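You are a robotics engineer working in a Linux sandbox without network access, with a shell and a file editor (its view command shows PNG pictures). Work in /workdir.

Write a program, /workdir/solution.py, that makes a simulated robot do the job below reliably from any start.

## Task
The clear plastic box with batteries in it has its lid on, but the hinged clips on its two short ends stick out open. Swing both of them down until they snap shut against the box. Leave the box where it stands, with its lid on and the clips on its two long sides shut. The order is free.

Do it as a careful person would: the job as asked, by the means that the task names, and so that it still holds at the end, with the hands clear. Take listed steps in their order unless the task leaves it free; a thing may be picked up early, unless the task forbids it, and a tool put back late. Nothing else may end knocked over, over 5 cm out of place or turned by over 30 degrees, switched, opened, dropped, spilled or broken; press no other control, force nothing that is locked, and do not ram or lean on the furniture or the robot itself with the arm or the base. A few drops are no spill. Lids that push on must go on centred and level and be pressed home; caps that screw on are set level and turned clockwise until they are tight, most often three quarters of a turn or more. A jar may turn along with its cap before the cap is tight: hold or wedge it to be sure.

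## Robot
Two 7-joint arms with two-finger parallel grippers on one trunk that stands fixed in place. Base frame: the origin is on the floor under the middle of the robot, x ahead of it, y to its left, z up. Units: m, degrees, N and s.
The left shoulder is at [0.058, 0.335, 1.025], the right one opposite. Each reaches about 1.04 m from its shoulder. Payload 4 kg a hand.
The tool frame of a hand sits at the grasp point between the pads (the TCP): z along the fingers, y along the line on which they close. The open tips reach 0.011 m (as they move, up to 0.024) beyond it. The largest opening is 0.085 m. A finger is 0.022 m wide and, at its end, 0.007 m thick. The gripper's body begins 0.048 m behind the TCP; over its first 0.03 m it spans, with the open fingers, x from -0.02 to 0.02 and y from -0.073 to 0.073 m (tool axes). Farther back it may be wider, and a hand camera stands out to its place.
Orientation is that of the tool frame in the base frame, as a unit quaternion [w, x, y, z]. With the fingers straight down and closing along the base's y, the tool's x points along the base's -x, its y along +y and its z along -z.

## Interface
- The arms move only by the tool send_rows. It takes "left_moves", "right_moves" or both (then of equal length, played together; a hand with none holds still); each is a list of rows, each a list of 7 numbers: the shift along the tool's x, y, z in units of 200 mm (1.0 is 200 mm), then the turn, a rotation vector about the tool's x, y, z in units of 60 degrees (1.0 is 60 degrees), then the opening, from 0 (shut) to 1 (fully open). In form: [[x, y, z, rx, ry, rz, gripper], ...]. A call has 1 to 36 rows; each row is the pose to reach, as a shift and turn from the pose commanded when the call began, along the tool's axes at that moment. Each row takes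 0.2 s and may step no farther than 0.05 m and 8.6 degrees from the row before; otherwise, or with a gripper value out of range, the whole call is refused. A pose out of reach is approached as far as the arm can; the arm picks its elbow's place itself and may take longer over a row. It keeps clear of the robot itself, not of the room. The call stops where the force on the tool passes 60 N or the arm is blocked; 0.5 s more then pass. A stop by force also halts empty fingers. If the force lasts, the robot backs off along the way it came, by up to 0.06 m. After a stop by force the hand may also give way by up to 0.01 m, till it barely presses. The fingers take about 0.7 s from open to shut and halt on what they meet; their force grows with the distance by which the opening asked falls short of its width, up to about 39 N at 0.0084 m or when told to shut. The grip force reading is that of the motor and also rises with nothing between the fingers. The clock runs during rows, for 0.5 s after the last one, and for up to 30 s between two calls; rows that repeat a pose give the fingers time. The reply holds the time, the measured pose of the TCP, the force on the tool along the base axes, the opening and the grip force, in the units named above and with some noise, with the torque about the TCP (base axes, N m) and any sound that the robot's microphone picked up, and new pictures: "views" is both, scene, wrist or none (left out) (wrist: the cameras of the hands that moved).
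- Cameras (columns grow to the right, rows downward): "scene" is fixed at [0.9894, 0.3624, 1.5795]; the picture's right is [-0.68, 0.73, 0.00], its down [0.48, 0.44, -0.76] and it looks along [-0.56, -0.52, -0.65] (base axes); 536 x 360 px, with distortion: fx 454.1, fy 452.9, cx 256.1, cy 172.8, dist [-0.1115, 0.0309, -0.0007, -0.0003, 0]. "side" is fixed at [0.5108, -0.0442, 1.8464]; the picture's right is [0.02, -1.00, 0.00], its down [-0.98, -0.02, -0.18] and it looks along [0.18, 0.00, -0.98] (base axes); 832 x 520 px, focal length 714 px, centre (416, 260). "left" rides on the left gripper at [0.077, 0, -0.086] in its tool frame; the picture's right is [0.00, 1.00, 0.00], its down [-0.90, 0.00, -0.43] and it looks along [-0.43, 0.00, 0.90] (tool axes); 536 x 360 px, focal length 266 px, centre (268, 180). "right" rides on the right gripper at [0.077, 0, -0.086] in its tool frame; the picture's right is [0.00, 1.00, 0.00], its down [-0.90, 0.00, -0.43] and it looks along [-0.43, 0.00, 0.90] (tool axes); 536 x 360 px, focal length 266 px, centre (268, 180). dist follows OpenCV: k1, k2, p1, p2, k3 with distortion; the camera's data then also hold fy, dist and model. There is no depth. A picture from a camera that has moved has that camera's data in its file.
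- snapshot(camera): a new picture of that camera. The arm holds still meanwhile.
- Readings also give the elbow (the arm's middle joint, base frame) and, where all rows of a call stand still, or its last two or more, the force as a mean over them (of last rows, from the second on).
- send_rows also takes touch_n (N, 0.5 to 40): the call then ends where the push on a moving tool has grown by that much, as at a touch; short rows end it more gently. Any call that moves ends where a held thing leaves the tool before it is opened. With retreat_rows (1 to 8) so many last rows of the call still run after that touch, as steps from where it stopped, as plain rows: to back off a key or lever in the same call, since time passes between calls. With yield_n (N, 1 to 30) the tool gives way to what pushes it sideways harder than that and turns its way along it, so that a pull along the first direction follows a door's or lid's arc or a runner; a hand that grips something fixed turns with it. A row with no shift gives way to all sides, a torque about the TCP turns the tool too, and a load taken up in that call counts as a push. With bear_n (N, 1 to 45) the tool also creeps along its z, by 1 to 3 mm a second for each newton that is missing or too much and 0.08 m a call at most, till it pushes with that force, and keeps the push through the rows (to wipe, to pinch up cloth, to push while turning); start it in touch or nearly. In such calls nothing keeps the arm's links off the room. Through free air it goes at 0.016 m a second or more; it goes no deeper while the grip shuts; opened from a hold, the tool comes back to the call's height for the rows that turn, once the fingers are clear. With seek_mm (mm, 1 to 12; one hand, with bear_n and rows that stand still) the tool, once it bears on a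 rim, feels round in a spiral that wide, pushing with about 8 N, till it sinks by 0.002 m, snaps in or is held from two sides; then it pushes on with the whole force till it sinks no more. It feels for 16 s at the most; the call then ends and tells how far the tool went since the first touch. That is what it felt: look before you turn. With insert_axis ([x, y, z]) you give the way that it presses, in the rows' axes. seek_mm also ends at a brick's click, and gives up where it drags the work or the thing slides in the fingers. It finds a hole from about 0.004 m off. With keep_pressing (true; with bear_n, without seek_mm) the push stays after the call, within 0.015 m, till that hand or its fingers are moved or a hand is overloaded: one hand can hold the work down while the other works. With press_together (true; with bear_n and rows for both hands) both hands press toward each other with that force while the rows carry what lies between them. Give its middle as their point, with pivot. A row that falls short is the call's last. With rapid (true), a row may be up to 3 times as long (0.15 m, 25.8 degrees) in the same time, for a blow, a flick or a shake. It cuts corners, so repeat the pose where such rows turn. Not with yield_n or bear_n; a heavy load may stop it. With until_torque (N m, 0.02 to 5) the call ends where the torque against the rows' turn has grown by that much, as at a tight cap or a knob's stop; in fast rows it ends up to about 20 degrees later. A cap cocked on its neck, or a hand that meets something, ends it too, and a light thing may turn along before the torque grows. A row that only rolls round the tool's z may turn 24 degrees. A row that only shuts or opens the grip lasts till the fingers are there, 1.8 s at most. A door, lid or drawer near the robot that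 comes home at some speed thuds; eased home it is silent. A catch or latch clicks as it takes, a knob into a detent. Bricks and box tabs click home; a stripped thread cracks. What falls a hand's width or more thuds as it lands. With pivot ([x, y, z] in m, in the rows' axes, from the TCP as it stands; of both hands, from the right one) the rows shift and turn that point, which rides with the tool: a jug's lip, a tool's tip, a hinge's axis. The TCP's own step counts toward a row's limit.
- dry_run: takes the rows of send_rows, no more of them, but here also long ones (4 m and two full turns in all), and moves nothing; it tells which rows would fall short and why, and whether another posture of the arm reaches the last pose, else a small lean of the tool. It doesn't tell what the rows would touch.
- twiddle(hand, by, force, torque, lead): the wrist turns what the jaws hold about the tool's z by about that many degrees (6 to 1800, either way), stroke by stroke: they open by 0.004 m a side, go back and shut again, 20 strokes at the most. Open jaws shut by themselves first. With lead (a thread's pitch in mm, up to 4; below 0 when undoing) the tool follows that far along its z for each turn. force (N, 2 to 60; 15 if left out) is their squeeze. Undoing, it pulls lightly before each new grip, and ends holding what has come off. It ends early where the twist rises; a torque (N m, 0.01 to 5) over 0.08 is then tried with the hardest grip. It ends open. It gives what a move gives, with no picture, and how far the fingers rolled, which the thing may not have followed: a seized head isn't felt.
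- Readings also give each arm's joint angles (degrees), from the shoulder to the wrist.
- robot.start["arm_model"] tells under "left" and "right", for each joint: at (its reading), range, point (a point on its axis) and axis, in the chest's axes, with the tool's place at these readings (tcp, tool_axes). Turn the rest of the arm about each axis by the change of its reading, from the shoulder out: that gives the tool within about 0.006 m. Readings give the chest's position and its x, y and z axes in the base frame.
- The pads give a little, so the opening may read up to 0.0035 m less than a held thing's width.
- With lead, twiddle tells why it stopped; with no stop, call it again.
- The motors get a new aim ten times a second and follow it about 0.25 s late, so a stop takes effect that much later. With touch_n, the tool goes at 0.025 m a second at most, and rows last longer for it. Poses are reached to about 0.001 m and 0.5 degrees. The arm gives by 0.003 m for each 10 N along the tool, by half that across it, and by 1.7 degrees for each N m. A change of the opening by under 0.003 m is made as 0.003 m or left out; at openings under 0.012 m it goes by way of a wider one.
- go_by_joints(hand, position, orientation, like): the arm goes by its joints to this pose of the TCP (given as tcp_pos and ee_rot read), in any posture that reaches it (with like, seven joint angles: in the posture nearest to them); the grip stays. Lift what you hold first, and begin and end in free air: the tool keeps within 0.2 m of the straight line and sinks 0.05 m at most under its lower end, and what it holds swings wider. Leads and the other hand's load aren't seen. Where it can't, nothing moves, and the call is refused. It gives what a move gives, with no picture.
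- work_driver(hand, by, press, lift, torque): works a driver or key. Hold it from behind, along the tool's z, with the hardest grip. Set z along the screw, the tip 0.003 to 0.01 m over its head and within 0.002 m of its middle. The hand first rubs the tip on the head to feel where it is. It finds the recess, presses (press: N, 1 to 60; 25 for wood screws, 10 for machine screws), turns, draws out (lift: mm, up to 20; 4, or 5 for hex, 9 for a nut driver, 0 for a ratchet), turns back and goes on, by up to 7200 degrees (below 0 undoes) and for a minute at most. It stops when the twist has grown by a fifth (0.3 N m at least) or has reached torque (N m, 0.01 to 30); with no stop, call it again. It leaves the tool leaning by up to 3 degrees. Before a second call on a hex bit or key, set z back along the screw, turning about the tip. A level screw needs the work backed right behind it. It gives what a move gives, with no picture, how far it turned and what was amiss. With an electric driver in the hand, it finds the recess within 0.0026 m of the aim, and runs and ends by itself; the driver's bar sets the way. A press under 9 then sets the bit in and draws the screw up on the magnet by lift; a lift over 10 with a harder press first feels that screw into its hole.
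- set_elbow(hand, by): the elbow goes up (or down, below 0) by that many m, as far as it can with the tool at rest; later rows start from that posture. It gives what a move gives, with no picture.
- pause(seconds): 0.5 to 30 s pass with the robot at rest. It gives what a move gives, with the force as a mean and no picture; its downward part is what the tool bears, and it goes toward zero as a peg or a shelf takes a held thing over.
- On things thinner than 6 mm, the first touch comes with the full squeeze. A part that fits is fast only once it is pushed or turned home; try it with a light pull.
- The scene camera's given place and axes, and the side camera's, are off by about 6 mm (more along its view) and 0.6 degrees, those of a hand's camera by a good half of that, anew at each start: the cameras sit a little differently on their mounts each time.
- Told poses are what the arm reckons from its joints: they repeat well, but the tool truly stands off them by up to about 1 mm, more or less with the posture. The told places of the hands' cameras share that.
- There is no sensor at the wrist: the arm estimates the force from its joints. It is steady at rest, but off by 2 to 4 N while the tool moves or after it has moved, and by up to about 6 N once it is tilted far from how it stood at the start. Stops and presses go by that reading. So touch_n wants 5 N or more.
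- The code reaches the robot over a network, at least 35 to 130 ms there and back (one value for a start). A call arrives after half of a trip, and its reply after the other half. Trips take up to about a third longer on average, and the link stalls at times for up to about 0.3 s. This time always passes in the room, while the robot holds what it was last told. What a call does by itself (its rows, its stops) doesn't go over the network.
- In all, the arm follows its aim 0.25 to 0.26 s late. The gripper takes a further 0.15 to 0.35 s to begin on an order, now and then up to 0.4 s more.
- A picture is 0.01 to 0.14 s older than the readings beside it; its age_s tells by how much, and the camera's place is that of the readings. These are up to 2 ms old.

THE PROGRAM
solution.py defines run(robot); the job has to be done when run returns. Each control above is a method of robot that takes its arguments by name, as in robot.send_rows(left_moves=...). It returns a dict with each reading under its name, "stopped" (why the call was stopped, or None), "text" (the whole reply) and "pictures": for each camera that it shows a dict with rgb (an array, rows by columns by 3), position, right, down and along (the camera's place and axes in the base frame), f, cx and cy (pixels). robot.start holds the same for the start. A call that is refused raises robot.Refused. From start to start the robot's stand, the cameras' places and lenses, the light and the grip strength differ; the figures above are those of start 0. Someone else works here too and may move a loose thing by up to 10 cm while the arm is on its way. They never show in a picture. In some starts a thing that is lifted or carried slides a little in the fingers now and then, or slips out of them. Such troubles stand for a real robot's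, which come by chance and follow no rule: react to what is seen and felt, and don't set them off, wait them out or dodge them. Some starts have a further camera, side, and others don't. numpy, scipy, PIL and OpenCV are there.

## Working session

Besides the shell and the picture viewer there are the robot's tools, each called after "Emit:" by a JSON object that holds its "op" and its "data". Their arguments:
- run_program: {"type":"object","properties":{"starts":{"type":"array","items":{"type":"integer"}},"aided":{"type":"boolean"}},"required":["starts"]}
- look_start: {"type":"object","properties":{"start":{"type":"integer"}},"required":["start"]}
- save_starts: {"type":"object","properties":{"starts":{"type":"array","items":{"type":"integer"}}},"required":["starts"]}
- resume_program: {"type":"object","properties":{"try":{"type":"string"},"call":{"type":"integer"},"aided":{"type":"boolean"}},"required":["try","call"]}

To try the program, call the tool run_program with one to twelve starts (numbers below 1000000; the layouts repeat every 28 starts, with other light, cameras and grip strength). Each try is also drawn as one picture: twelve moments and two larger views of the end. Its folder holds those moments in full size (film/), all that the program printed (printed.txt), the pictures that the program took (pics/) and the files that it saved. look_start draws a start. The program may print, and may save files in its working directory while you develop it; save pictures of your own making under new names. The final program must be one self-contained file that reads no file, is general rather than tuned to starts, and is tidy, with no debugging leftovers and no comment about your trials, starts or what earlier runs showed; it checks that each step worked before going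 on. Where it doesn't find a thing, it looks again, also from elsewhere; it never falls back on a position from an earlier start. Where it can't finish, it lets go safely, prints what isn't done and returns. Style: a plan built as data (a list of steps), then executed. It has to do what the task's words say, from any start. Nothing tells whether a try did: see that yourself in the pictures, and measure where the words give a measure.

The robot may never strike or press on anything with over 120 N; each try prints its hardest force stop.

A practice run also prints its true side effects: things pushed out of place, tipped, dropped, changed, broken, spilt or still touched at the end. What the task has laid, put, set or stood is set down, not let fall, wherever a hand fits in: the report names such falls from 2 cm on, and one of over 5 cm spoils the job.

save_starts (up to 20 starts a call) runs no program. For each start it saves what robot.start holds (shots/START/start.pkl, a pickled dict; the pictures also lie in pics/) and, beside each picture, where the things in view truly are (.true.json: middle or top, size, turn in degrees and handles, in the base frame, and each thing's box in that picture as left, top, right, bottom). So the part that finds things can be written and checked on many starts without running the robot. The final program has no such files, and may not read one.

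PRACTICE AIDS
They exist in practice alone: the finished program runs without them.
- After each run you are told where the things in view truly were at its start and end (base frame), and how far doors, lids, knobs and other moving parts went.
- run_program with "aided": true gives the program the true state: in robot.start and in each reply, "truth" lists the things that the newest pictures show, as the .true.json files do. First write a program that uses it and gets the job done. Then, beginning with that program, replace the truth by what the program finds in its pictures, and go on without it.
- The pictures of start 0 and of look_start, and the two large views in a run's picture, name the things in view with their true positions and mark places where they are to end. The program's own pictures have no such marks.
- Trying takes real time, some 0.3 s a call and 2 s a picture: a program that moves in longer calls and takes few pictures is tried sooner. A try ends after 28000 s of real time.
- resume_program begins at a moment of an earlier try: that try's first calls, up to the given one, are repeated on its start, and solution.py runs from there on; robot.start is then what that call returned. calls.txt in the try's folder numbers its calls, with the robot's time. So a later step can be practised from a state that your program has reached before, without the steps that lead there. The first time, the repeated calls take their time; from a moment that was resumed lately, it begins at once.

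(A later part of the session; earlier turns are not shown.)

Emit:
{"op": "run_program", "data": {"starts": [1001,1002,1003,2044,2045,2046,31407,31408,31409,500010,500011,500012]}}

```text
start 1001: the program ran to its end; ended at 46 s after 11 calls; force stops 0; side effects: none; picture: runs/010_start1001/film.png
truly, at the start (base frame, m): new battery box left clip middle [0.75, 0.096, 0.988], turned to 80.0 degrees (shut 0.0, open 95.0); new battery box right clip middle [0.75, -0.097, 0.988], turned to 80.0 degrees (shut 0.0, open 95.0); new battery box front clip middle [0.693, 0.0, 0.979], turned to -0.0 degrees (shut 0.0, open 95.0); new battery middle [0.736, 0.044, 0.945], turned 0.0 degrees; new battery middle [0.741, 0.059, 0.945], turned 0.0 degrees; new battery middle [0.735, 0.029, 0.945], turned 180.0 degrees; new battery box lid middle [0.75, 0.0, 0.987], turned -90.0 degrees; new battery middle [0.736, 0.015, 0.945], turned 0.0 degrees; new battery middle [0.734, -0.015, 0.945], turned 0.0 degrees; new battery middle [0.747, -0.008, 0.957], turned 0.0 degrees; new battery box middle [0.75, 0.0, 0.961], turned -90.0 degrees; new battery middle [0.752, 0.0, 0.945], turned 0.0 degrees; new battery middle [0.735, -0.03, 0.945], turned 180.0 degrees; new battery middle [0.734, -0.044, 0.945], turned 0.0 degrees; new battery middle [0.74, -0.059, 0.945], turned 0.0 degrees; new battery box back clip middle [0.807, 0.0, 0.979], turned to -0.0 degrees (shut 0.0, open 95.0)
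truly, at the end (base frame, m): new battery box left clip middle [0.75, 0.087, 0.979], turned to -0.0 degrees (shut 0.0, open 95.0); new battery box right clip middle [0.751, -0.087, 0.979], turned to -0.0 degrees (shut 0.0, open 95.0); new battery box front clip middle [0.694, 0.0, 0.979], turned to -0.0 degrees (shut 0.0, open 95.0); new battery middle [0.741, -0.059, 0.945], turned 0.0 degrees; new battery middle [0.741, 0.059, 0.945], turned 0.0 degrees; new battery middle [0.735, -0.044, 0.945], turned 0.0 degrees; new battery box lid middle [0.751, 0.0, 0.987], turned -90.0 degrees; new battery middle [0.736, 0.044, 0.945], turned 0.0 degrees; new battery middle [0.735, 0.03, 0.945], turned -180.0 degrees; new battery middle [0.736, -0.029, 0.945], turned -180.0 degrees; new battery middle [0.735, -0.015, 0.945], turned 0.0 degrees; new battery middle [0.736, 0.015, 0.945], turned 0.0 degrees; new battery middle [0.748, -0.007, 0.957], turned 0.0 degrees; new battery box middle [0.751, 0.0, 0.961], turned -90.0 degrees; new battery middle [0.752, 0.0, 0.945], turned 0.0 degrees; new battery box back clip middle [0.807, 0.0, 0.979], turned to -0.0 degrees (shut 0.0, open 95.0)
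truly, parts that move: new battery box left clip turns from 0 (shut) to 95 (open) degrees: 80 at the start, -0 to 80 on the way, -0 at the end; new battery box right clip turns from 0 (shut) to 95 (open) degrees: 80 at the start, -0 to 80 on the way, -0 at the end; new battery box front clip turns from 0 (shut) to 95 (open) degrees: -0 at the start, -0 to -0 on the way, -0 at the end; new battery box back clip turns from 0 (shut) to 95 (open) degrees: -0 at the start, -0 to -0 on the way, -0 at the end
Both end clips are shut.

start 1002: the program ran to its end; ended at 46 s after 11 calls; force stops 0; side effects: none; picture: runs/010_start1002/film.png
truly, at the start (base frame, m): new battery box left clip middle [0.75, 0.096, 0.988], turned to 80.0 degrees (shut 0.0, open 95.0); new battery box right clip middle [0.75, -0.096, 0.988], turned to 80.0 degrees (shut 0.0, open 95.0); new battery box front clip middle [0.693, 0.0, 0.979], turned to -0.0 degrees (shut 0.0, open 95.0); new battery middle [0.74, -0.059, 0.945], turned 0.0 degrees; new battery middle [0.734, -0.044, 0.945], turned 0.0 degrees; new battery middle [0.735, -0.029, 0.945], turned -180.0 degrees; new battery middle [0.734, -0.015, 0.945], turned 0.0 degrees; new battery box lid middle [0.75, 0.0, 0.987], turned -90.0 degrees; new battery middle [0.747, -0.007, 0.957], turned 0.0 degrees; new battery middle [0.735, 0.015, 0.945], turned 0.0 degrees; new battery box middle [0.75, 0.0, 0.961], turned -90.0 degrees; new battery middle [0.752, 0.0, 0.945], turned 0.0 degrees; new battery middle [0.734, 0.029, 0.945], turned 180.0 degrees; new battery middle [0.735, 0.044, 0.945], turned 0.0 degrees; new battery middle [0.74, 0.059, 0.945], turned 0.0 degrees
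truly, at the end (base frame, m): new battery box left clip middle [0.75, 0.087, 0.979], turned to -0.0 degrees (shut 0.0, open 95.0); new battery box right clip middle [0.751, -0.087, 0.979], turned to -0.0 degrees (shut 0.0, open 95.0); new battery box front clip middle [0.694, 0.0, 0.979], turned to -0.0 degrees (shut 0.0, open 95.0); new battery middle [0.741, 0.059, 0.945], turned 0.0 degrees; new battery middle [0.741, -0.059, 0.945], turned 0.0 degrees; new battery box lid middle [0.75, 0.0, 0.987], turned -90.0 degrees; new battery middle [0.735, -0.044, 0.945], turned 0.0 degrees; new battery middle [0.736, 0.044, 0.945], turned 0.0 degrees; new battery middle [0.735, 0.03, 0.945], turned -180.0 degrees; new battery middle [0.736, -0.029, 0.945], turned -180.0 degrees; new battery middle [0.735, -0.015, 0.945], turned 0.0 degrees; new battery middle [0.736, 0.015, 0.945], turned 0.0 degrees; new battery middle [0.747, -0.007, 0.957], turned 0.0 degrees; new battery box middle [0.75, 0.0, 0.961], turned -90.0 degrees; new battery middle [0.752, 0.0, 0.945], turned 0.0 degrees; new battery box back clip middle [0.807, 0.0, 0.979], turned to -0.0 degrees (shut 0.0, open 95.0)
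truly, parts that move: new battery box left clip turns from 0 (shut) to 95 (open) degrees: 80 at the start, -0 to 80 on the way, -0 at the end; new battery box right clip turns from 0 (shut) to 95 (open) degrees: 80 at the start, -0 to 80 on the way, -0 at the end; new battery box front clip turns from 0 (shut) to 95 (open) degrees: -0 at the start, -0 to -0 on the way, -0 at the end; new battery box back clip turns from 0 (shut) to 95 (open) degrees: -0 at the start, -0 to -0 on the way, -0 at the end
Both end clips are shut.

start 1003: the program ran to its end; ended at 46 s after 11 calls; force stops 0; side effects: none; picture: runs/010_start1003/film.png
truly, at the start (base frame, m): new battery box left clip middle [0.75, 0.096, 0.988], turned to 80.0 degrees (shut 0.0, open 95.0); new battery box right clip middle [0.75, -0.097, 0.988], turned to 80.0 degrees (shut 0.0, open 95.0); new battery box front clip middle [0.693, 0.0, 0.979], turned to -0.0 degrees (shut 0.0, open 95.0); new battery middle [0.734, -0.044, 0.945], turned 0.0 degrees; new battery middle [0.74, -0.059, 0.945], turned 0.0 degrees; new battery middle [0.735, -0.03, 0.945], turned 180.0 degrees; new battery box lid middle [0.75, 0.0, 0.987], turned -90.0 degrees; new battery middle [0.734, -0.015, 0.945], turned 0.0 degrees; new battery middle [0.747, -0.008, 0.957], turned 0.0 degrees; new battery middle [0.736, 0.015, 0.945], turned 0.0 degrees; new battery box middle [0.75, 0.0, 0.961], turned -90.0 degrees; new battery middle [0.752, 0.0, 0.945], turned 0.0 degrees; new battery middle [0.735, 0.029, 0.945], turned 180.0 degrees; new battery middle [0.741, 0.059, 0.945], turned 0.0 degrees; new battery middle [0.736, 0.044, 0.945], turned 0.0 degrees; new battery box back clip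 middle [0.807, 0.0, 0.979], turned to -0.0 degrees (shut 0.0, open 95.0)
truly, at the end (base frame, m): new battery box left clip middle [0.751, 0.087, 0.979], turned to -0.0 degrees (shut 0.0, open 95.0); new battery box right clip middle [0.751, -0.087, 0.979], turned to -0.0 degrees (shut 0.0, open 95.0); new battery box front clip middle [0.694, 0.0, 0.979], turned to -0.0 degrees (shut 0.0, open 95.0); new battery middle [0.741, 0.059, 0.945], turned 0.0 degrees; new battery middle [0.741, -0.059, 0.945], turned 0.0 degrees; new battery box lid middle [0.751, 0.0, 0.987], turned -90.0 degrees; new battery middle [0.735, -0.044, 0.945], turned 0.0 degrees; new battery middle [0.736, 0.044, 0.945], turned 0.0 degrees; new battery middle [0.735, 0.029, 0.945], turned 180.0 degrees; new battery middle [0.736, -0.029, 0.945], turned 180.0 degrees; new battery middle [0.735, -0.015, 0.945], turned 0.0 degrees; new battery middle [0.736, 0.015, 0.945], turned 0.0 degrees; new battery middle [0.748, -0.007, 0.957], turned 0.0 degrees; new battery box middle [0.751, 0.0, 0.961], turned -90.0 degrees; new battery middle [0.752, 0.0, 0.945], turned 0.0 degrees; new battery box back clip middle [0.807, 0.0, 0.979], turned to -0.0 degrees (shut 0.0, open 95.0)
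truly, parts that move: new battery box left clip turns from 0 (shut) to 95 (open) degrees: 80 at the start, -0 to 80 on the way, -0 at the end; new battery box right clip turns from 0 (shut) to 95 (open) degrees: 80 at the start, -0 to 80 on the way, -0 at the end; new battery box front clip turns from 0 (shut) to 95 (open) degrees: -0 at the start, -0 to -0 on the way, -0 at the end; new battery box back clip turns from 0 (shut) to 95 (open) degrees: -0 at the start, -0 to -0 on the way, -0 at the end
Both end clips are shut.

start 2044: the program ran to its end; ended at 47 s after 11 calls; force stops 0; side effects: none; picture: runs/010_start2044/film.png
truly, at the start (base frame, m): new battery box left clip middle [0.75, 0.046, 0.988], turned to 80.0 degrees (shut 0.0, open 95.0); new battery box right clip middle [0.75, -0.146, 0.988], turned to 80.0 degrees (shut 0.0, open 95.0); new battery box front clip middle [0.693, -0.05, 0.979], turned to -0.0 degrees (shut 0.0, open 95.0); new battery middle [0.74, 0.009, 0.945], turned 0.0 degrees; new battery middle [0.734, -0.094, 0.945], turned 0.0 degrees; new battery middle [0.74, -0.109, 0.945], turned 0.0 degrees; new battery middle [0.735, -0.006, 0.945], turned 0.0 degrees; new battery middle [0.735, -0.079, 0.945], turned -180.0 degrees; new battery middle [0.734, -0.021, 0.945], turned 180.0 degrees; new battery middle [0.734, -0.065, 0.945], turned 0.0 degrees; new battery box lid middle [0.75, -0.05, 0.987], turned -90.0 degrees; new battery middle [0.735, -0.035, 0.945], turned 0.0 degrees; new battery middle [0.747, -0.057, 0.957], turned 0.0 degrees; new battery box middle [0.75, -0.05, 0.961], turned -90.0 degrees; new battery middle [0.752, -0.05, 0.945], turned 0.0 degrees
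truly, at the end (base frame, m): new battery box left clip middle [0.75, 0.036, 0.979], turned to -0.0 degrees (shut 0.0, open 95.0); new battery box right clip middle [0.75, -0.137, 0.979], turned to -0.0 degrees (shut 0.0, open 95.0); new battery box front clip middle [0.694, -0.05, 0.979], turned to -0.0 degrees (shut 0.0, open 95.0); new battery box lid middle [0.75, -0.05, 0.987], turned -90.0 degrees; new battery middle [0.735, -0.095, 0.945], turned 0.0 degrees; new battery middle [0.741, -0.109, 0.945], turned 0.0 degrees; new battery middle [0.736, -0.08, 0.945], turned 180.0 degrees; new battery middle [0.735, -0.065, 0.945], turned 0.0 degrees; new battery middle [0.747, -0.058, 0.957], turned 0.0 degrees; new battery box middle [0.75, -0.05, 0.961], turned -90.0 degrees; new battery middle [0.736, -0.036, 0.945], turned 0.0 degrees; new battery middle [0.735, -0.021, 0.945], turned 180.0 degrees; new battery middle [0.752, -0.05, 0.945], turned 0.0 degrees; new battery middle [0.736, -0.006, 0.945], turned 0.0 degrees; new battery middle [0.741, 0.008, 0.945], turned 0.0 degrees; new battery box back clip middle [0.807, -0.051, 0.979], turned to -0.0 degrees (shut 0.0, open 95.0)
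truly, parts that move: new battery box left clip turns from 0 (shut) to 95 (open) degrees: 80 at the start, 0 to 80 on the way, -0 at the end; new battery box right clip turns from 0 (shut) to 95 (open) degrees: 80 at the start, -0 to 80 on the way, -0 at the end; new battery box front clip turns from 0 (shut) to 95 (open) degrees: -0 at the start, -0 to -0 on the way, -0 at the end; new battery box back clip turns from 0 (shut) to 95 (open) degrees: -0 at the start, -0 to -0 on the way, -0 at the end
Both end clips are shut.

start 2045: the program ran to its end; ended at 48 s after 11 calls; force stops 0; side effects: none; picture: runs/010_start2045/film.png
truly, at the start (base frame, m): new battery box left clip middle [0.75, 0.146, 0.988], turned to 80.0 degrees (shut 0.0, open 95.0); new battery box right clip middle [0.75, -0.047, 0.988], turned to 80.0 degrees (shut 0.0, open 95.0); new battery box front clip middle [0.693, 0.05, 0.979], turned to -0.0 degrees (shut 0.0, open 95.0); new battery middle [0.736, 0.094, 0.945], turned 0.0 degrees; new battery middle [0.741, 0.109, 0.945], turned 0.0 degrees; new battery middle [0.735, 0.079, 0.945], turned 180.0 degrees; new battery box lid middle [0.75, 0.05, 0.987], turned -90.0 degrees; new battery middle [0.736, 0.065, 0.945], turned 0.0 degrees; new battery middle [0.735, 0.035, 0.945], turned 0.0 degrees; new battery middle [0.747, 0.042, 0.957], turned 0.0 degrees; new battery box middle [0.75, 0.05, 0.961], turned -90.0 degrees; new battery middle [0.74, -0.009, 0.945], turned 0.0 degrees; new battery middle [0.735, 0.006, 0.945], turned 0.0 degrees; new battery middle [0.736, 0.02, 0.945], turned 180.0 degrees; new battery middle [0.752, 0.05, 0.945], turned 0.0 degrees
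truly, at the end (base frame, m): new battery box left clip middle [0.75, 0.137, 0.979], turned to -0.0 degrees (shut 0.0, open 95.0); new battery box right clip middle [0.751, -0.037, 0.979], turned to -0.0 degrees (shut 0.0, open 95.0); new battery box front clip middle [0.694, 0.05, 0.979], turned to -0.0 degrees (shut 0.0, open 95.0); new battery box lid middle [0.75, 0.05, 0.987], turned -90.0 degrees; new battery middle [0.736, 0.094, 0.945], turned 0.0 degrees; new battery middle [0.741, 0.109, 0.945], turned 0.0 degrees; new battery middle [0.735, 0.079, 0.945], turned -180.0 degrees; new battery middle [0.736, 0.065, 0.945], turned 0.0 degrees; new battery middle [0.747, 0.043, 0.957], turned 0.0 degrees; new battery box middle [0.75, 0.05, 0.961], turned -90.0 degrees; new battery middle [0.735, 0.035, 0.945], turned 0.0 degrees; new battery middle [0.752, 0.05, 0.945], turned 0.0 degrees; new battery middle [0.736, 0.02, 0.945], turned -180.0 degrees; new battery middle [0.735, 0.006, 0.945], turned 0.0 degrees; new battery middle [0.741, -0.009, 0.945], turned 0.0 degrees; new battery box back clip middle [0.807, 0.05, 0.979], turned to -0.0 degrees (shut 0.0, open 95.0)
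truly, parts that move: new battery box left clip turns from 0 (shut) to 95 (open) degrees: 80 at the start, 0 to 80 on the way, -0 at the end; new battery box right clip turns from 0 (shut) to 95 (open) degrees: 80 at the start, -0 to 80 on the way, -0 at the end; new battery box front clip turns from 0 (shut) to 95 (open) degrees: -0 at the start, -0 to -0 on the way, -0 at the end; new battery box back clip turns from 0 (shut) to 95 (open) degrees: -0 at the start, -0 to -0 on the way, -0 at the end
Both end clips are shut.

start 2046: the program ran to its end; ended at 46 s after 11 calls; force stops 0; side effects: none; picture: runs/010_start2046/film.png
truly, at the start (base frame, m): new battery box left clip middle [0.75, 0.096, 0.988], turned to 80.0 degrees (shut 0.0, open 95.0); new battery box right clip middle [0.75, -0.096, 0.988], turned to 80.0 degrees (shut 0.0, open 95.0); new battery box front clip middle [0.693, 0.0, 0.979], turned to -0.0 degrees (shut 0.0, open 95.0); new battery middle [0.74, 0.059, 0.945], turned 0.0 degrees; new battery middle [0.735, 0.044, 0.945], turned 0.0 degrees; new battery middle [0.734, 0.029, 0.945], turned 180.0 degrees; new battery middle [0.735, 0.015, 0.945], turned 0.0 degrees; new battery box lid middle [0.75, 0.0, 0.987], turned -90.0 degrees; new battery middle [0.734, -0.015, 0.945], turned 0.0 degrees; new battery middle [0.747, -0.007, 0.957], turned 0.0 degrees; new battery box middle [0.75, 0.0, 0.961], turned -90.0 degrees; new battery middle [0.74, -0.059, 0.945], turned 0.0 degrees; new battery middle [0.734, -0.044, 0.945], turned 0.0 degrees; new battery middle [0.752, 0.0, 0.945], turned 0.0 degrees; new battery middle [0.735, -0.029, 0.945], turned -180.0 degrees; new battery box back clip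 middle [0.807, 0.0, 0.979], turned to -0.0 degrees (shut 0.0, open 95.0)
truly, at the end (base frame, m): new battery box left clip middle [0.751, 0.087, 0.979], turned to -0.0 degrees (shut 0.0, open 95.0); new battery box right clip middle [0.751, -0.087, 0.979], turned to -0.0 degrees (shut 0.0, open 95.0); new battery box front clip middle [0.694, 0.0, 0.979], turned to -0.0 degrees (shut 0.0, open 95.0); new battery middle [0.741, -0.059, 0.945], turned 0.0 degrees; new battery middle [0.741, 0.059, 0.945], turned 0.0 degrees; new battery middle [0.735, -0.044, 0.945], turned 0.0 degrees; new battery box lid middle [0.751, 0.0, 0.987], turned -90.0 degrees; new battery middle [0.736, 0.044, 0.945], turned 0.0 degrees; new battery middle [0.735, 0.029, 0.945], turned 180.0 degrees; new battery middle [0.736, -0.029, 0.945], turned 180.0 degrees; new battery middle [0.735, -0.015, 0.945], turned 0.0 degrees; new battery middle [0.736, 0.015, 0.945], turned 0.0 degrees; new battery middle [0.748, -0.007, 0.957], turned 0.0 degrees; new battery box middle [0.751, 0.0, 0.961], turned -90.0 degrees; new battery middle [0.752, 0.0, 0.945], turned 0.0 degrees; new battery box back clip middle [0.807, 0.0, 0.979], turned to -0.0 degrees (shut 0.0, open 95.0)
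truly, parts that move: new battery box left clip turns from 0 (shut) to 95 (open) degrees: 80 at the start, -0 to 80 on the way, -0 at the end; new battery box right clip turns from 0 (shut) to 95 (open) degrees: 80 at the start, -0 to 80 on the way, -0 at the end; new battery box front clip turns from 0 (shut) to 95 (open) degrees: -0 at the start, -0 to -0 on the way, -0 at the end; new battery box back clip turns from 0 (shut) to 95 (open) degrees: -0 at the start, -0 to -0 on the way, -0 at the end
Both end clips are shut.

start 31407: the program ran to its end; ended at 47 s after 11 calls; force stops 0; side effects: none; picture: runs/010_start31407/film.png
truly, at the start (base frame, m): new battery box left clip middle [0.75, 0.146, 0.988], turned to 80.0 degrees (shut 0.0, open 95.0); new battery box right clip middle [0.75, -0.047, 0.988], turned to 80.0 degrees (shut 0.0, open 95.0); new battery box front clip middle [0.693, 0.05, 0.979], turned to -0.0 degrees (shut 0.0, open 95.0); new battery middle [0.74, -0.009, 0.945], turned 0.0 degrees; new battery middle [0.735, 0.006, 0.945], turned 0.0 degrees; new battery middle [0.736, 0.02, 0.945], turned 180.0 degrees; new battery box lid middle [0.75, 0.05, 0.987], turned -90.0 degrees; new battery middle [0.735, 0.035, 0.945], turned 0.0 degrees; new battery middle [0.747, 0.042, 0.957], turned 0.0 degrees; new battery box middle [0.75, 0.05, 0.961], turned -90.0 degrees; new battery middle [0.736, 0.065, 0.945], turned 0.0 degrees; new battery middle [0.752, 0.05, 0.945], turned 0.0 degrees; new battery middle [0.735, 0.079, 0.945], turned 180.0 degrees
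truly, at the end (base frame, m): new battery box left clip middle [0.75, 0.137, 0.979], turned to -0.0 degrees (shut 0.0, open 95.0); new battery box right clip middle [0.75, -0.037, 0.979], turned to -0.0 degrees (shut 0.0, open 95.0); new battery box front clip middle [0.694, 0.05, 0.979], turned to -0.0 degrees (shut 0.0, open 95.0); new battery box lid middle [0.75, 0.05, 0.987], turned -90.0 degrees; new battery middle [0.736, 0.094, 0.945], turned 0.0 degrees; new battery middle [0.741, 0.109, 0.945], turned 0.0 degrees; new battery middle [0.735, 0.079, 0.945], turned -180.0 degrees; new battery middle [0.736, 0.065, 0.945], turned 0.0 degrees; new battery middle [0.747, 0.042, 0.957], turned 0.0 degrees; new battery box middle [0.75, 0.05, 0.961], turned -90.0 degrees; new battery middle [0.735, 0.035, 0.945], turned 0.0 degrees; new battery middle [0.752, 0.05, 0.945], turned 0.0 degrees; new battery middle [0.736, 0.02, 0.945], turned -180.0 degrees; new battery middle [0.735, 0.006, 0.945], turned 0.0 degrees; new battery middle [0.741, -0.009, 0.945], turned 0.0 degrees; new battery box back clip middle [0.807, 0.05, 0.979], turned to -0.0 degrees (shut 0.0, open 95.0)
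truly, parts that move: new battery box left clip turns from 0 (shut) to 95 (open) degrees: 80 at the start, -0 to 80 on the way, -0 at the end; new battery box right clip turns from 0 (shut) to 95 (open) degrees: 80 at the start, -0 to 80 on the way, -0 at the end; new battery box front clip turns from 0 (shut) to 95 (open) degrees: -0 at the start, -0 to -0 on the way, -0 at the end; new battery box back clip turns from 0 (shut) to 95 (open) degrees: -0 at the start, -0 to -0 on the way, -0 at the end
Both end clips are shut.

start 31408: the program ran to its end; ended at 46 s after 11 calls; force stops 0; side effects: none; picture: runs/010_start31408/film.png
truly, at the start (base frame, m): new battery box left clip middle [0.75, 0.096, 0.988], turned to 80.0 degrees (shut 0.0, open 95.0); new battery box right clip middle [0.75, -0.097, 0.988], turned to 80.0 degrees (shut 0.0, open 95.0); new battery box front clip middle [0.693, 0.0, 0.979], turned to -0.0 degrees (shut 0.0, open 95.0); new battery middle [0.74, -0.059, 0.945], turned 0.0 degrees; new battery middle [0.734, -0.044, 0.945], turned 0.0 degrees; new battery middle [0.735, -0.03, 0.945], turned 180.0 degrees; new battery box lid middle [0.75, 0.0, 0.987], turned -90.0 degrees; new battery middle [0.734, -0.015, 0.945], turned 0.0 degrees; new battery middle [0.747, -0.008, 0.957], turned 0.0 degrees; new battery middle [0.736, 0.015, 0.945], turned 0.0 degrees; new battery box middle [0.75, 0.0, 0.961], turned -90.0 degrees; new battery middle [0.752, 0.0, 0.945], turned 0.0 degrees; new battery middle [0.735, 0.029, 0.945], turned 180.0 degrees; new battery middle [0.741, 0.059, 0.945], turned 0.0 degrees; new battery middle [0.736, 0.044, 0.945], turned 0.0 degrees
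truly, at the end (base frame, m): new battery box left clip middle [0.75, 0.087, 0.979], turned to -0.0 degrees (shut 0.0, open 95.0); new battery box right clip middle [0.751, -0.087, 0.979], turned to -0.0 degrees (shut 0.0, open 95.0); new battery box front clip middle [0.694, 0.0, 0.979], turned to -0.0 degrees (shut 0.0, open 95.0); new battery middle [0.741, 0.059, 0.945], turned 0.0 degrees; new battery middle [0.741, -0.059, 0.945], turned 0.0 degrees; new battery middle [0.735, -0.044, 0.945], turned 0.0 degrees; new battery box lid middle [0.751, 0.0, 0.987], turned -90.0 degrees; new battery middle [0.736, 0.044, 0.945], turned 0.0 degrees; new battery middle [0.735, 0.029, 0.945], turned -180.0 degrees; new battery middle [0.736, -0.029, 0.945], turned -180.0 degrees; new battery middle [0.735, -0.015, 0.945], turned 0.0 degrees; new battery middle [0.736, 0.015, 0.945], turned 0.0 degrees; new battery middle [0.748, -0.007, 0.957], turned 0.0 degrees; new battery box middle [0.751, 0.0, 0.961], turned -90.0 degrees; new battery middle [0.752, 0.0, 0.945], turned 0.0 degrees; new battery box back clip middle [0.807, 0.0, 0.979], turned to -0.0 degrees (shut 0.0, open 95.0)
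truly, parts that move: new battery box left clip turns from 0 (shut) to 95 (open) degrees: 80 at the start, -0 to 80 on the way, -0 at the end; new battery box right clip turns from 0 (shut) to 95 (open) degrees: 80 at the start, -0 to 80 on the way, -0 at the end; new battery box front clip turns from 0 (shut) to 95 (open) degrees: -0 at the start, -0 to -0 on the way, -0 at the end; new battery box back clip turns from 0 (shut) to 95 (open) degrees: -0 at the start, -0 to -0 on the way, -0 at the end
Both end clips are shut.

start 31409: the program ran to its end; ended at 47 s after 11 calls; force stops 0; side effects: none; picture: runs/010_start31409/film.png
truly, at the start (base frame, m): new battery box left clip middle [0.75, 0.096, 0.988], turned to 80.0 degrees (shut 0.0, open 95.0); new battery box right clip middle [0.75, -0.097, 0.988], turned to 80.0 degrees (shut 0.0, open 95.0); new battery box front clip middle [0.693, 0.0, 0.979], turned to -0.0 degrees (shut 0.0, open 95.0); new battery middle [0.736, 0.044, 0.945], turned 0.0 degrees; new battery middle [0.741, 0.059, 0.945], turned 0.0 degrees; new battery middle [0.735, 0.029, 0.945], turned 180.0 degrees; new battery box lid middle [0.75, 0.0, 0.987], turned -90.0 degrees; new battery middle [0.736, 0.015, 0.945], turned 0.0 degrees; new battery middle [0.734, -0.015, 0.945], turned 0.0 degrees
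truly, at the end (base frame, m): new battery box left clip middle [0.75, 0.083, 0.979], turned to -0.0 degrees (shut 0.0, open 95.0); new battery box right clip middle [0.751, -0.09, 0.979], turned to -0.0 degrees (shut 0.0, open 95.0); new battery box front clip middle [0.694, -0.004, 0.979], turned to -0.0 degrees (shut 0.0, open 95.0); new battery middle [0.742, -0.063, 0.945], turned 0.0 degrees; new battery box lid middle [0.751, -0.003, 0.987], turned -90.0 degrees; new battery middle [0.735, -0.048, 0.945], turned 0.0 degrees; new battery middle [0.741, 0.055, 0.945], turned 0.0 degrees; new battery middle [0.736, 0.041, 0.945], turned 0.0 degrees; new battery middle [0.736, -0.034, 0.945], turned -180.0 degrees; new battery middle [0.735, 0.026, 0.945], turned -180.0 degrees; new battery middle [0.735, -0.018, 0.945], turned 0.0 degrees; new battery middle [0.748, -0.011, 0.957], turned 0.0 degrees; new battery middle [0.736, 0.011, 0.945], turned 0.0 degrees; new battery box middle [0.751, -0.003, 0.961], turned -90.0 degrees; new battery middle [0.752, -0.003, 0.945], turned 0.0 degrees; new battery box back clip middle [0.807, -0.003, 0.979], turned to -0.0 degrees (shut 0.0, open 95.0)
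truly, parts that move: new battery box left clip turns from 0 (shut) to 95 (open) degrees: 80 at the start, 0 to 80 on the way, -0 at the end; new battery box right clip turns from 0 (shut) to 95 (open) degrees: 80 at the start, -0 to 80 on the way, -0 at the end; new battery box front clip turns from 0 (shut) to 95 (open) degrees: -0 at the start, -0 to -0 on the way, -0 at the end; new battery box back clip turns from 0 (shut) to 95 (open) degrees: -0 at the start, -0 to -0 on the way, -0 at the end
Both end clips are shut.

start 500010: the program ran to its end; ended at 46 s after 11 calls; force stops 0; side effects: none; picture: runs/010_start500010/film.png
truly, at the start (base frame, m): new battery box left clip middle [0.75, 0.096, 0.988], turned to 80.0 degrees (shut 0.0, open 95.0); new battery box right clip middle [0.75, -0.097, 0.988], turned to 80.0 degrees (shut 0.0, open 95.0); new battery box front clip middle [0.693, 0.0, 0.979], turned to -0.0 degrees (shut 0.0, open 95.0); new battery middle [0.734, -0.044, 0.945], turned 0.0 degrees; new battery middle [0.74, -0.059, 0.945], turned 0.0 degrees; new battery middle [0.735, -0.03, 0.945], turned 180.0 degrees; new battery middle [0.734, -0.015, 0.945], turned 0.0 degrees; new battery box lid middle [0.75, 0.0, 0.987], turned -90.0 degrees; new battery middle [0.747, -0.008, 0.957], turned 0.0 degrees; new battery middle [0.736, 0.015, 0.945], turned 0.0 degrees; new battery box middle [0.75, 0.0, 0.961], turned -90.0 degrees; new battery middle [0.752, 0.0, 0.945], turned 0.0 degrees; new battery middle [0.735, 0.029, 0.945], turned 180.0 degrees; new battery middle [0.736, 0.044, 0.945], turned 0.0 degrees; new battery middle [0.741, 0.059, 0.945], turned 0.0 degrees; new battery box back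 clip middle [0.807, 0.0, 0.979], turned to -0.0 degrees (shut 0.0, open 95.0)
truly, at the end (base frame, m): new battery box left clip middle [0.751, 0.085, 0.979], turned to -0.0 degrees (shut 0.0, open 95.0); new battery box right clip middle [0.75, -0.089, 0.979], turned to -0.0 degrees (shut 0.0, open 95.0); new battery box front clip middle [0.694, -0.002, 0.979], turned to -0.0 degrees (shut 0.0, open 95.0); new battery middle [0.741, -0.064, 0.945], turned 0.0 degrees; new battery box lid middle [0.751, -0.002, 0.987], turned -90.0 degrees; new battery middle [0.735, -0.046, 0.945], turned 0.0 degrees; new battery middle [0.741, 0.057, 0.945], turned 0.0 degrees; new battery middle [0.736, 0.043, 0.945], turned 0.0 degrees; new battery middle [0.736, -0.032, 0.945], turned 180.0 degrees; new battery middle [0.735, 0.028, 0.945], turned 180.0 degrees; new battery middle [0.735, -0.017, 0.945], turned 0.0 degrees; new battery middle [0.736, 0.013, 0.945], turned 0.0 degrees; new battery middle [0.748, -0.009, 0.957], turned 0.0 degrees; new battery box middle [0.751, -0.002, 0.961], turned -90.0 degrees; new battery middle [0.752, -0.002, 0.945], turned 0.0 degrees; new battery box back clip middle [0.807, -0.002, 0.979], turned to -0.0 degrees (shut 0.0, open 95.0)
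truly, parts that move: new battery box left clip turns from 0 (shut) to 95 (open) degrees: 80 at the start, -0 to 80 on the way, -0 at the end; new battery box right clip turns from 0 (shut) to 95 (open) degrees: 80 at the start, -0 to 80 on the way, -0 at the end; new battery box front clip turns from 0 (shut) to 95 (open) degrees: -0 at the start, -0 to -0 on the way, -0 at the end; new battery box back clip turns from 0 (shut) to 95 (open) degrees: -0 at the start, -0 to -0 on the way, -0 at the end
Both end clips are shut.

start 500011: the program ran to its end; ended at 46 s after 11 calls; force stops 0; side effects: none; picture: runs/010_start500011/film.png
truly, at the start (base frame, m): new battery box left clip middle [0.75, 0.046, 0.988], turned to 80.0 degrees (shut 0.0, open 95.0); new battery box right clip middle [0.75, -0.147, 0.988], turned to 80.0 degrees (shut 0.0, open 95.0); new battery box front clip middle [0.693, -0.05, 0.979], turned to -0.0 degrees (shut 0.0, open 95.0); new battery middle [0.734, -0.094, 0.945], turned 0.0 degrees; new battery middle [0.74, -0.109, 0.945], turned 0.0 degrees; new battery middle [0.735, -0.08, 0.945], turned 180.0 degrees; new battery box lid middle [0.75, -0.05, 0.987], turned -90.0 degrees; new battery middle [0.734, -0.065, 0.945], turned 0.0 degrees; new battery middle [0.747, -0.058, 0.957], turned 0.0 degrees; new battery middle [0.735, -0.035, 0.945], turned 0.0 degrees; new battery box middle [0.75, -0.05, 0.961], turned -90.0 degrees; new battery middle [0.734, -0.021, 0.945], turned 180.0 degrees; new battery middle [0.751, -0.05, 0.945], turned 0.0 degrees; new battery middle [0.735, -0.006, 0.945], turned 0.0 degrees; new battery middle [0.741, 0.009, 0.945], turned 0.0 degrees
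truly, at the end (base frame, m): new battery box left clip middle [0.751, 0.039, 0.979], turned to -0.0 degrees (shut 0.0, open 95.0); new battery box right clip middle [0.75, -0.134, 0.979], turned to -0.0 degrees (shut 0.0, open 95.0); new battery box front clip middle [0.694, -0.047, 0.979], turned to -0.0 degrees (shut 0.0, open 95.0); new battery box lid middle [0.75, -0.047, 0.987], turned -90.0 degrees; new battery middle [0.735, -0.092, 0.945], turned 0.0 degrees; new battery middle [0.741, -0.106, 0.945], turned 0.0 degrees; new battery middle [0.736, -0.077, 0.945], turned 180.0 degrees; new battery middle [0.735, -0.062, 0.945], turned 0.0 degrees; new battery middle [0.747, -0.055, 0.957], turned 0.0 degrees; new battery box middle [0.75, -0.047, 0.961], turned -90.0 degrees; new battery middle [0.736, -0.033, 0.945], turned 0.0 degrees; new battery middle [0.752, -0.047, 0.945], turned 0.0 degrees; new battery middle [0.735, -0.018, 0.945], turned 180.0 degrees; new battery middle [0.736, -0.003, 0.945], turned 0.0 degrees; new battery middle [0.741, 0.011, 0.945], turned 0.0 degrees; new battery box back clip middle [0.807, -0.048, 0.979], turned to -0.0 degrees (shut 0.0, open 95.0)
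truly, parts that move: new battery box left clip turns from 0 (shut) to 95 (open) degrees: 80 at the start, -0 to 80 on the way, -0 at the end; new battery box right clip turns from 0 (shut) to 95 (open) degrees: 80 at the start, 0 to 80 on the way, -0 at the end; new battery box front clip turns from 0 (shut) to 95 (open) degrees: -0 at the start, -0 to -0 on the way, -0 at the end; new battery box back clip turns from 0 (shut) to 95 (open) degrees: -0 at the start, -0 to -0 on the way, -0 at the end
Both end clips are shut.

start 500012: the program ran to its end; ended at 47 s after 11 calls; force stops 0; side effects: none; picture: runs/010_start500012/film.png
truly, at the start (base frame, m): new battery box left clip middle [0.75, 0.146, 0.988], turned to 80.0 degrees (shut 0.0, open 95.0); new battery box right clip middle [0.75, -0.046, 0.988], turned to 80.0 degrees (shut 0.0, open 95.0); new battery box front clip middle [0.693, 0.05, 0.979], turned to -0.0 degrees (shut 0.0, open 95.0); new battery middle [0.734, 0.006, 0.945], turned 0.0 degrees; new battery middle [0.74, -0.009, 0.945], turned 0.0 degrees; new battery middle [0.735, 0.021, 0.945], turned -180.0 degrees; new battery middle [0.734, 0.035, 0.945], turned 0.0 degrees; new battery box lid middle [0.75, 0.05, 0.987], turned -90.0 degrees; new battery middle [0.747, 0.043, 0.957], turned 0.0 degrees; new battery middle [0.735, 0.065, 0.945], turned 0.0 degrees; new battery box middle [0.75, 0.05, 0.961], turned -90.0 degrees; new battery middle [0.752, 0.05, 0.945], turned 0.0 degrees; new battery middle [0.734, 0.079, 0.945], turned 180.0 degrees; new battery middle [0.735, 0.094, 0.945], turned 0.0 degrees; new battery middle [0.74, 0.109, 0.945], turned 0.0 degrees; new battery box back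 clip middle [0.807, 0.05, 0.979], turned to -0.0 degrees (shut 0.0, open 95.0)
truly, at the end (base frame, m): new battery box left clip middle [0.75, 0.137, 0.979], turned to -0.0 degrees (shut 0.0, open 95.0); new battery box right clip middle [0.75, -0.036, 0.979], turned to -0.0 degrees (shut 0.0, open 95.0); new battery box front clip middle [0.694, 0.05, 0.979], turned to -0.0 degrees (shut 0.0, open 95.0); new battery box lid middle [0.75, 0.051, 0.987], turned -90.0 degrees; new battery middle [0.736, 0.095, 0.945], turned 0.0 degrees; new battery middle [0.741, 0.109, 0.945], turned 0.0 degrees; new battery middle [0.735, 0.08, 0.945], turned -180.0 degrees; new battery middle [0.736, 0.065, 0.945], turned 0.0 degrees; new battery middle [0.747, 0.043, 0.957], turned 0.0 degrees; new battery box middle [0.75, 0.051, 0.961], turned -90.0 degrees; new battery middle [0.735, 0.036, 0.945], turned 0.0 degrees; new battery middle [0.752, 0.051, 0.945], turned 0.0 degrees; new battery middle [0.736, 0.021, 0.945], turned -180.0 degrees; new battery middle [0.735, 0.006, 0.945], turned 0.0 degrees; new battery middle [0.741, -0.008, 0.945], turned 0.0 degrees; new battery box back clip middle [0.807, 0.051, 0.979], turned to -0.0 degrees (shut 0.0, open 95.0)
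truly, parts that move: new battery box left clip turns from 0 (shut) to 95 (open) degrees: 80 at the start, -0 to 80 on the way, -0 at the end; new battery box right clip turns from 0 (shut) to 95 (open) degrees: 80 at the start, -0 to 80 on the way, -0 at the end; new battery box front clip turns from 0 (shut) to 95 (open) degrees: -0 at the start, -0 to -0 on the way, -0 at the end; new battery box back clip turns from 0 (shut) to 95 (open) degrees: -0 at the start, -0 to -0 on the way, -0 at the end
Both end clips are shut.
```

View /workdir/runs/010_start31409/film.png

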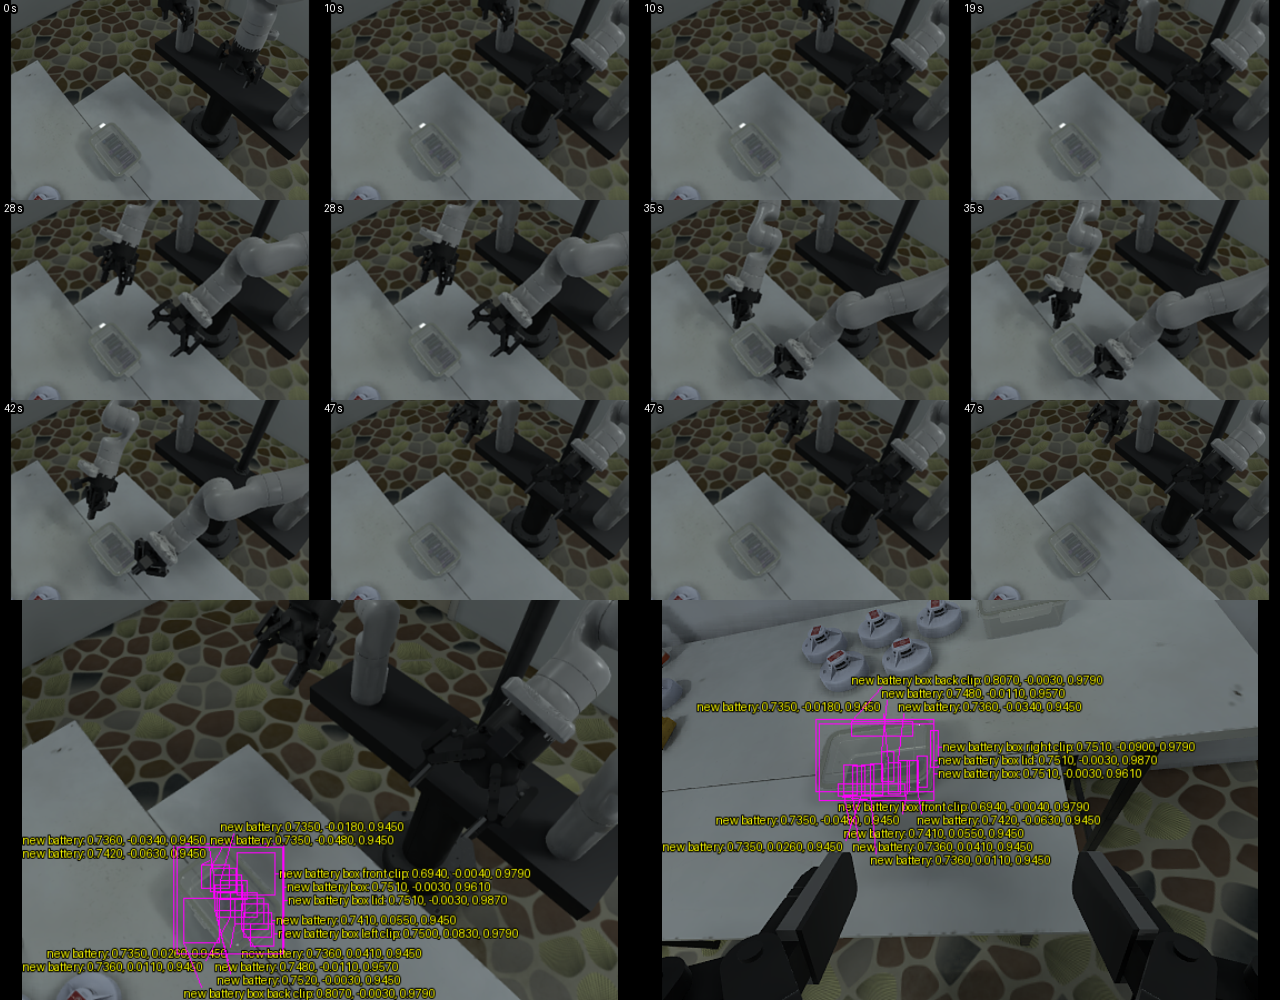

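View /workdir/runs/010_start500011/film.png

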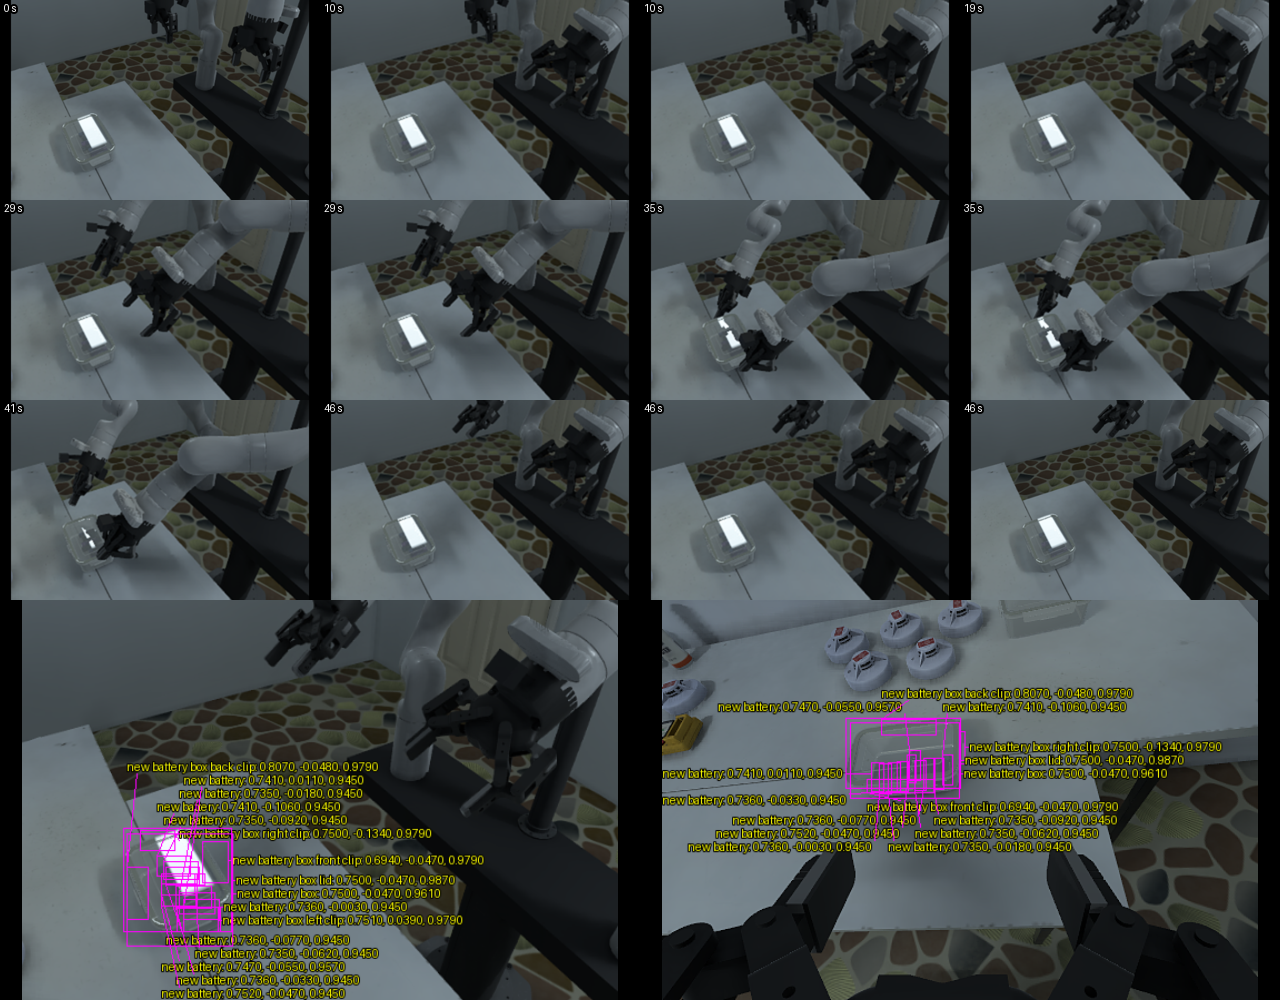

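```bash
cd /workdir && cat runs/010_start31409/calls.txt; cat runs/010_start*/printed.txt | sort | uniq -c
```

```text
1 9.5 s go_by_joints
2 19.4 s go_by_joints
3 20.6 s send_rows
4 28.4 s send_rows
5 31.4 s send_rows
6 35.2 s send_rows
7 38.5 s send_rows
8 39.9 s send_rows
9 41.7 s send_rows
10 43.5 s send_rows
11 46.8 s send_rows
     12 Both end clips are shut.
```

```bash
cd /workdir && cat t3.py; ls runs/010_start31409/pics | head -30; cat runs/010_start31409/pics/$(ls runs/010_start31409/pics | grep json | tail -1)
```

```text
import main as M, numpy as np, glob, json, cv2, sys
def pic(f):
    p={k:np.array(v) if isinstance(v,list) else v for k,v in json.load(open(f[:-4]+'.json')).items()}; p['rgb']=cv2.imread(f)[:,:,::-1]; return p
for r in sorted(glob.glob(sys.argv[1])):
    for cam in ('left','right'):
        b=None; out=[]
        for f in sorted(glob.glob(f'{r}/pics/*_{cam}.png'))[1:]:
            v=M.View(pic(f)); n=v.find_box([.989]); b=n if n is not None else b
            if b is None: out.append('none'); continue
            b2=v.fit(b); i,o,u=v.across_gasket(b2); rr=o-np.maximum(i,u); ok=np.isfinite(rr)
            out.append('%s %.2f/%.2f'%(f.split('/')[-1][:3],ok.mean(),(rr[ok]>.005).mean()))
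        print(r[5:],cam,out)
000_left.json
000_left.png
000_right.json
000_right.png
000_scene.json
000_scene.png
000_side.json
000_side.png
005_left.json
005_left.png
005_right.json
005_right.png
006_left.json
006_left.png
006_right.json
006_right.png
008_left.json
008_left.png
008_right.json
008_right.png
015_left.json
015_left.png
015_right.json
015_right.png
{"position": [0.6484, -0.1532, 1.2285], "right": [-0.0026, -0.9662, -0.2577], "down": [-0.9606, 0.074, -0.2678], "along": [0.2778, 0.2469, -0.9283], "f": 265.7, "cx": 268.0, "cy": 180.0, "age_s": 0.021}
```

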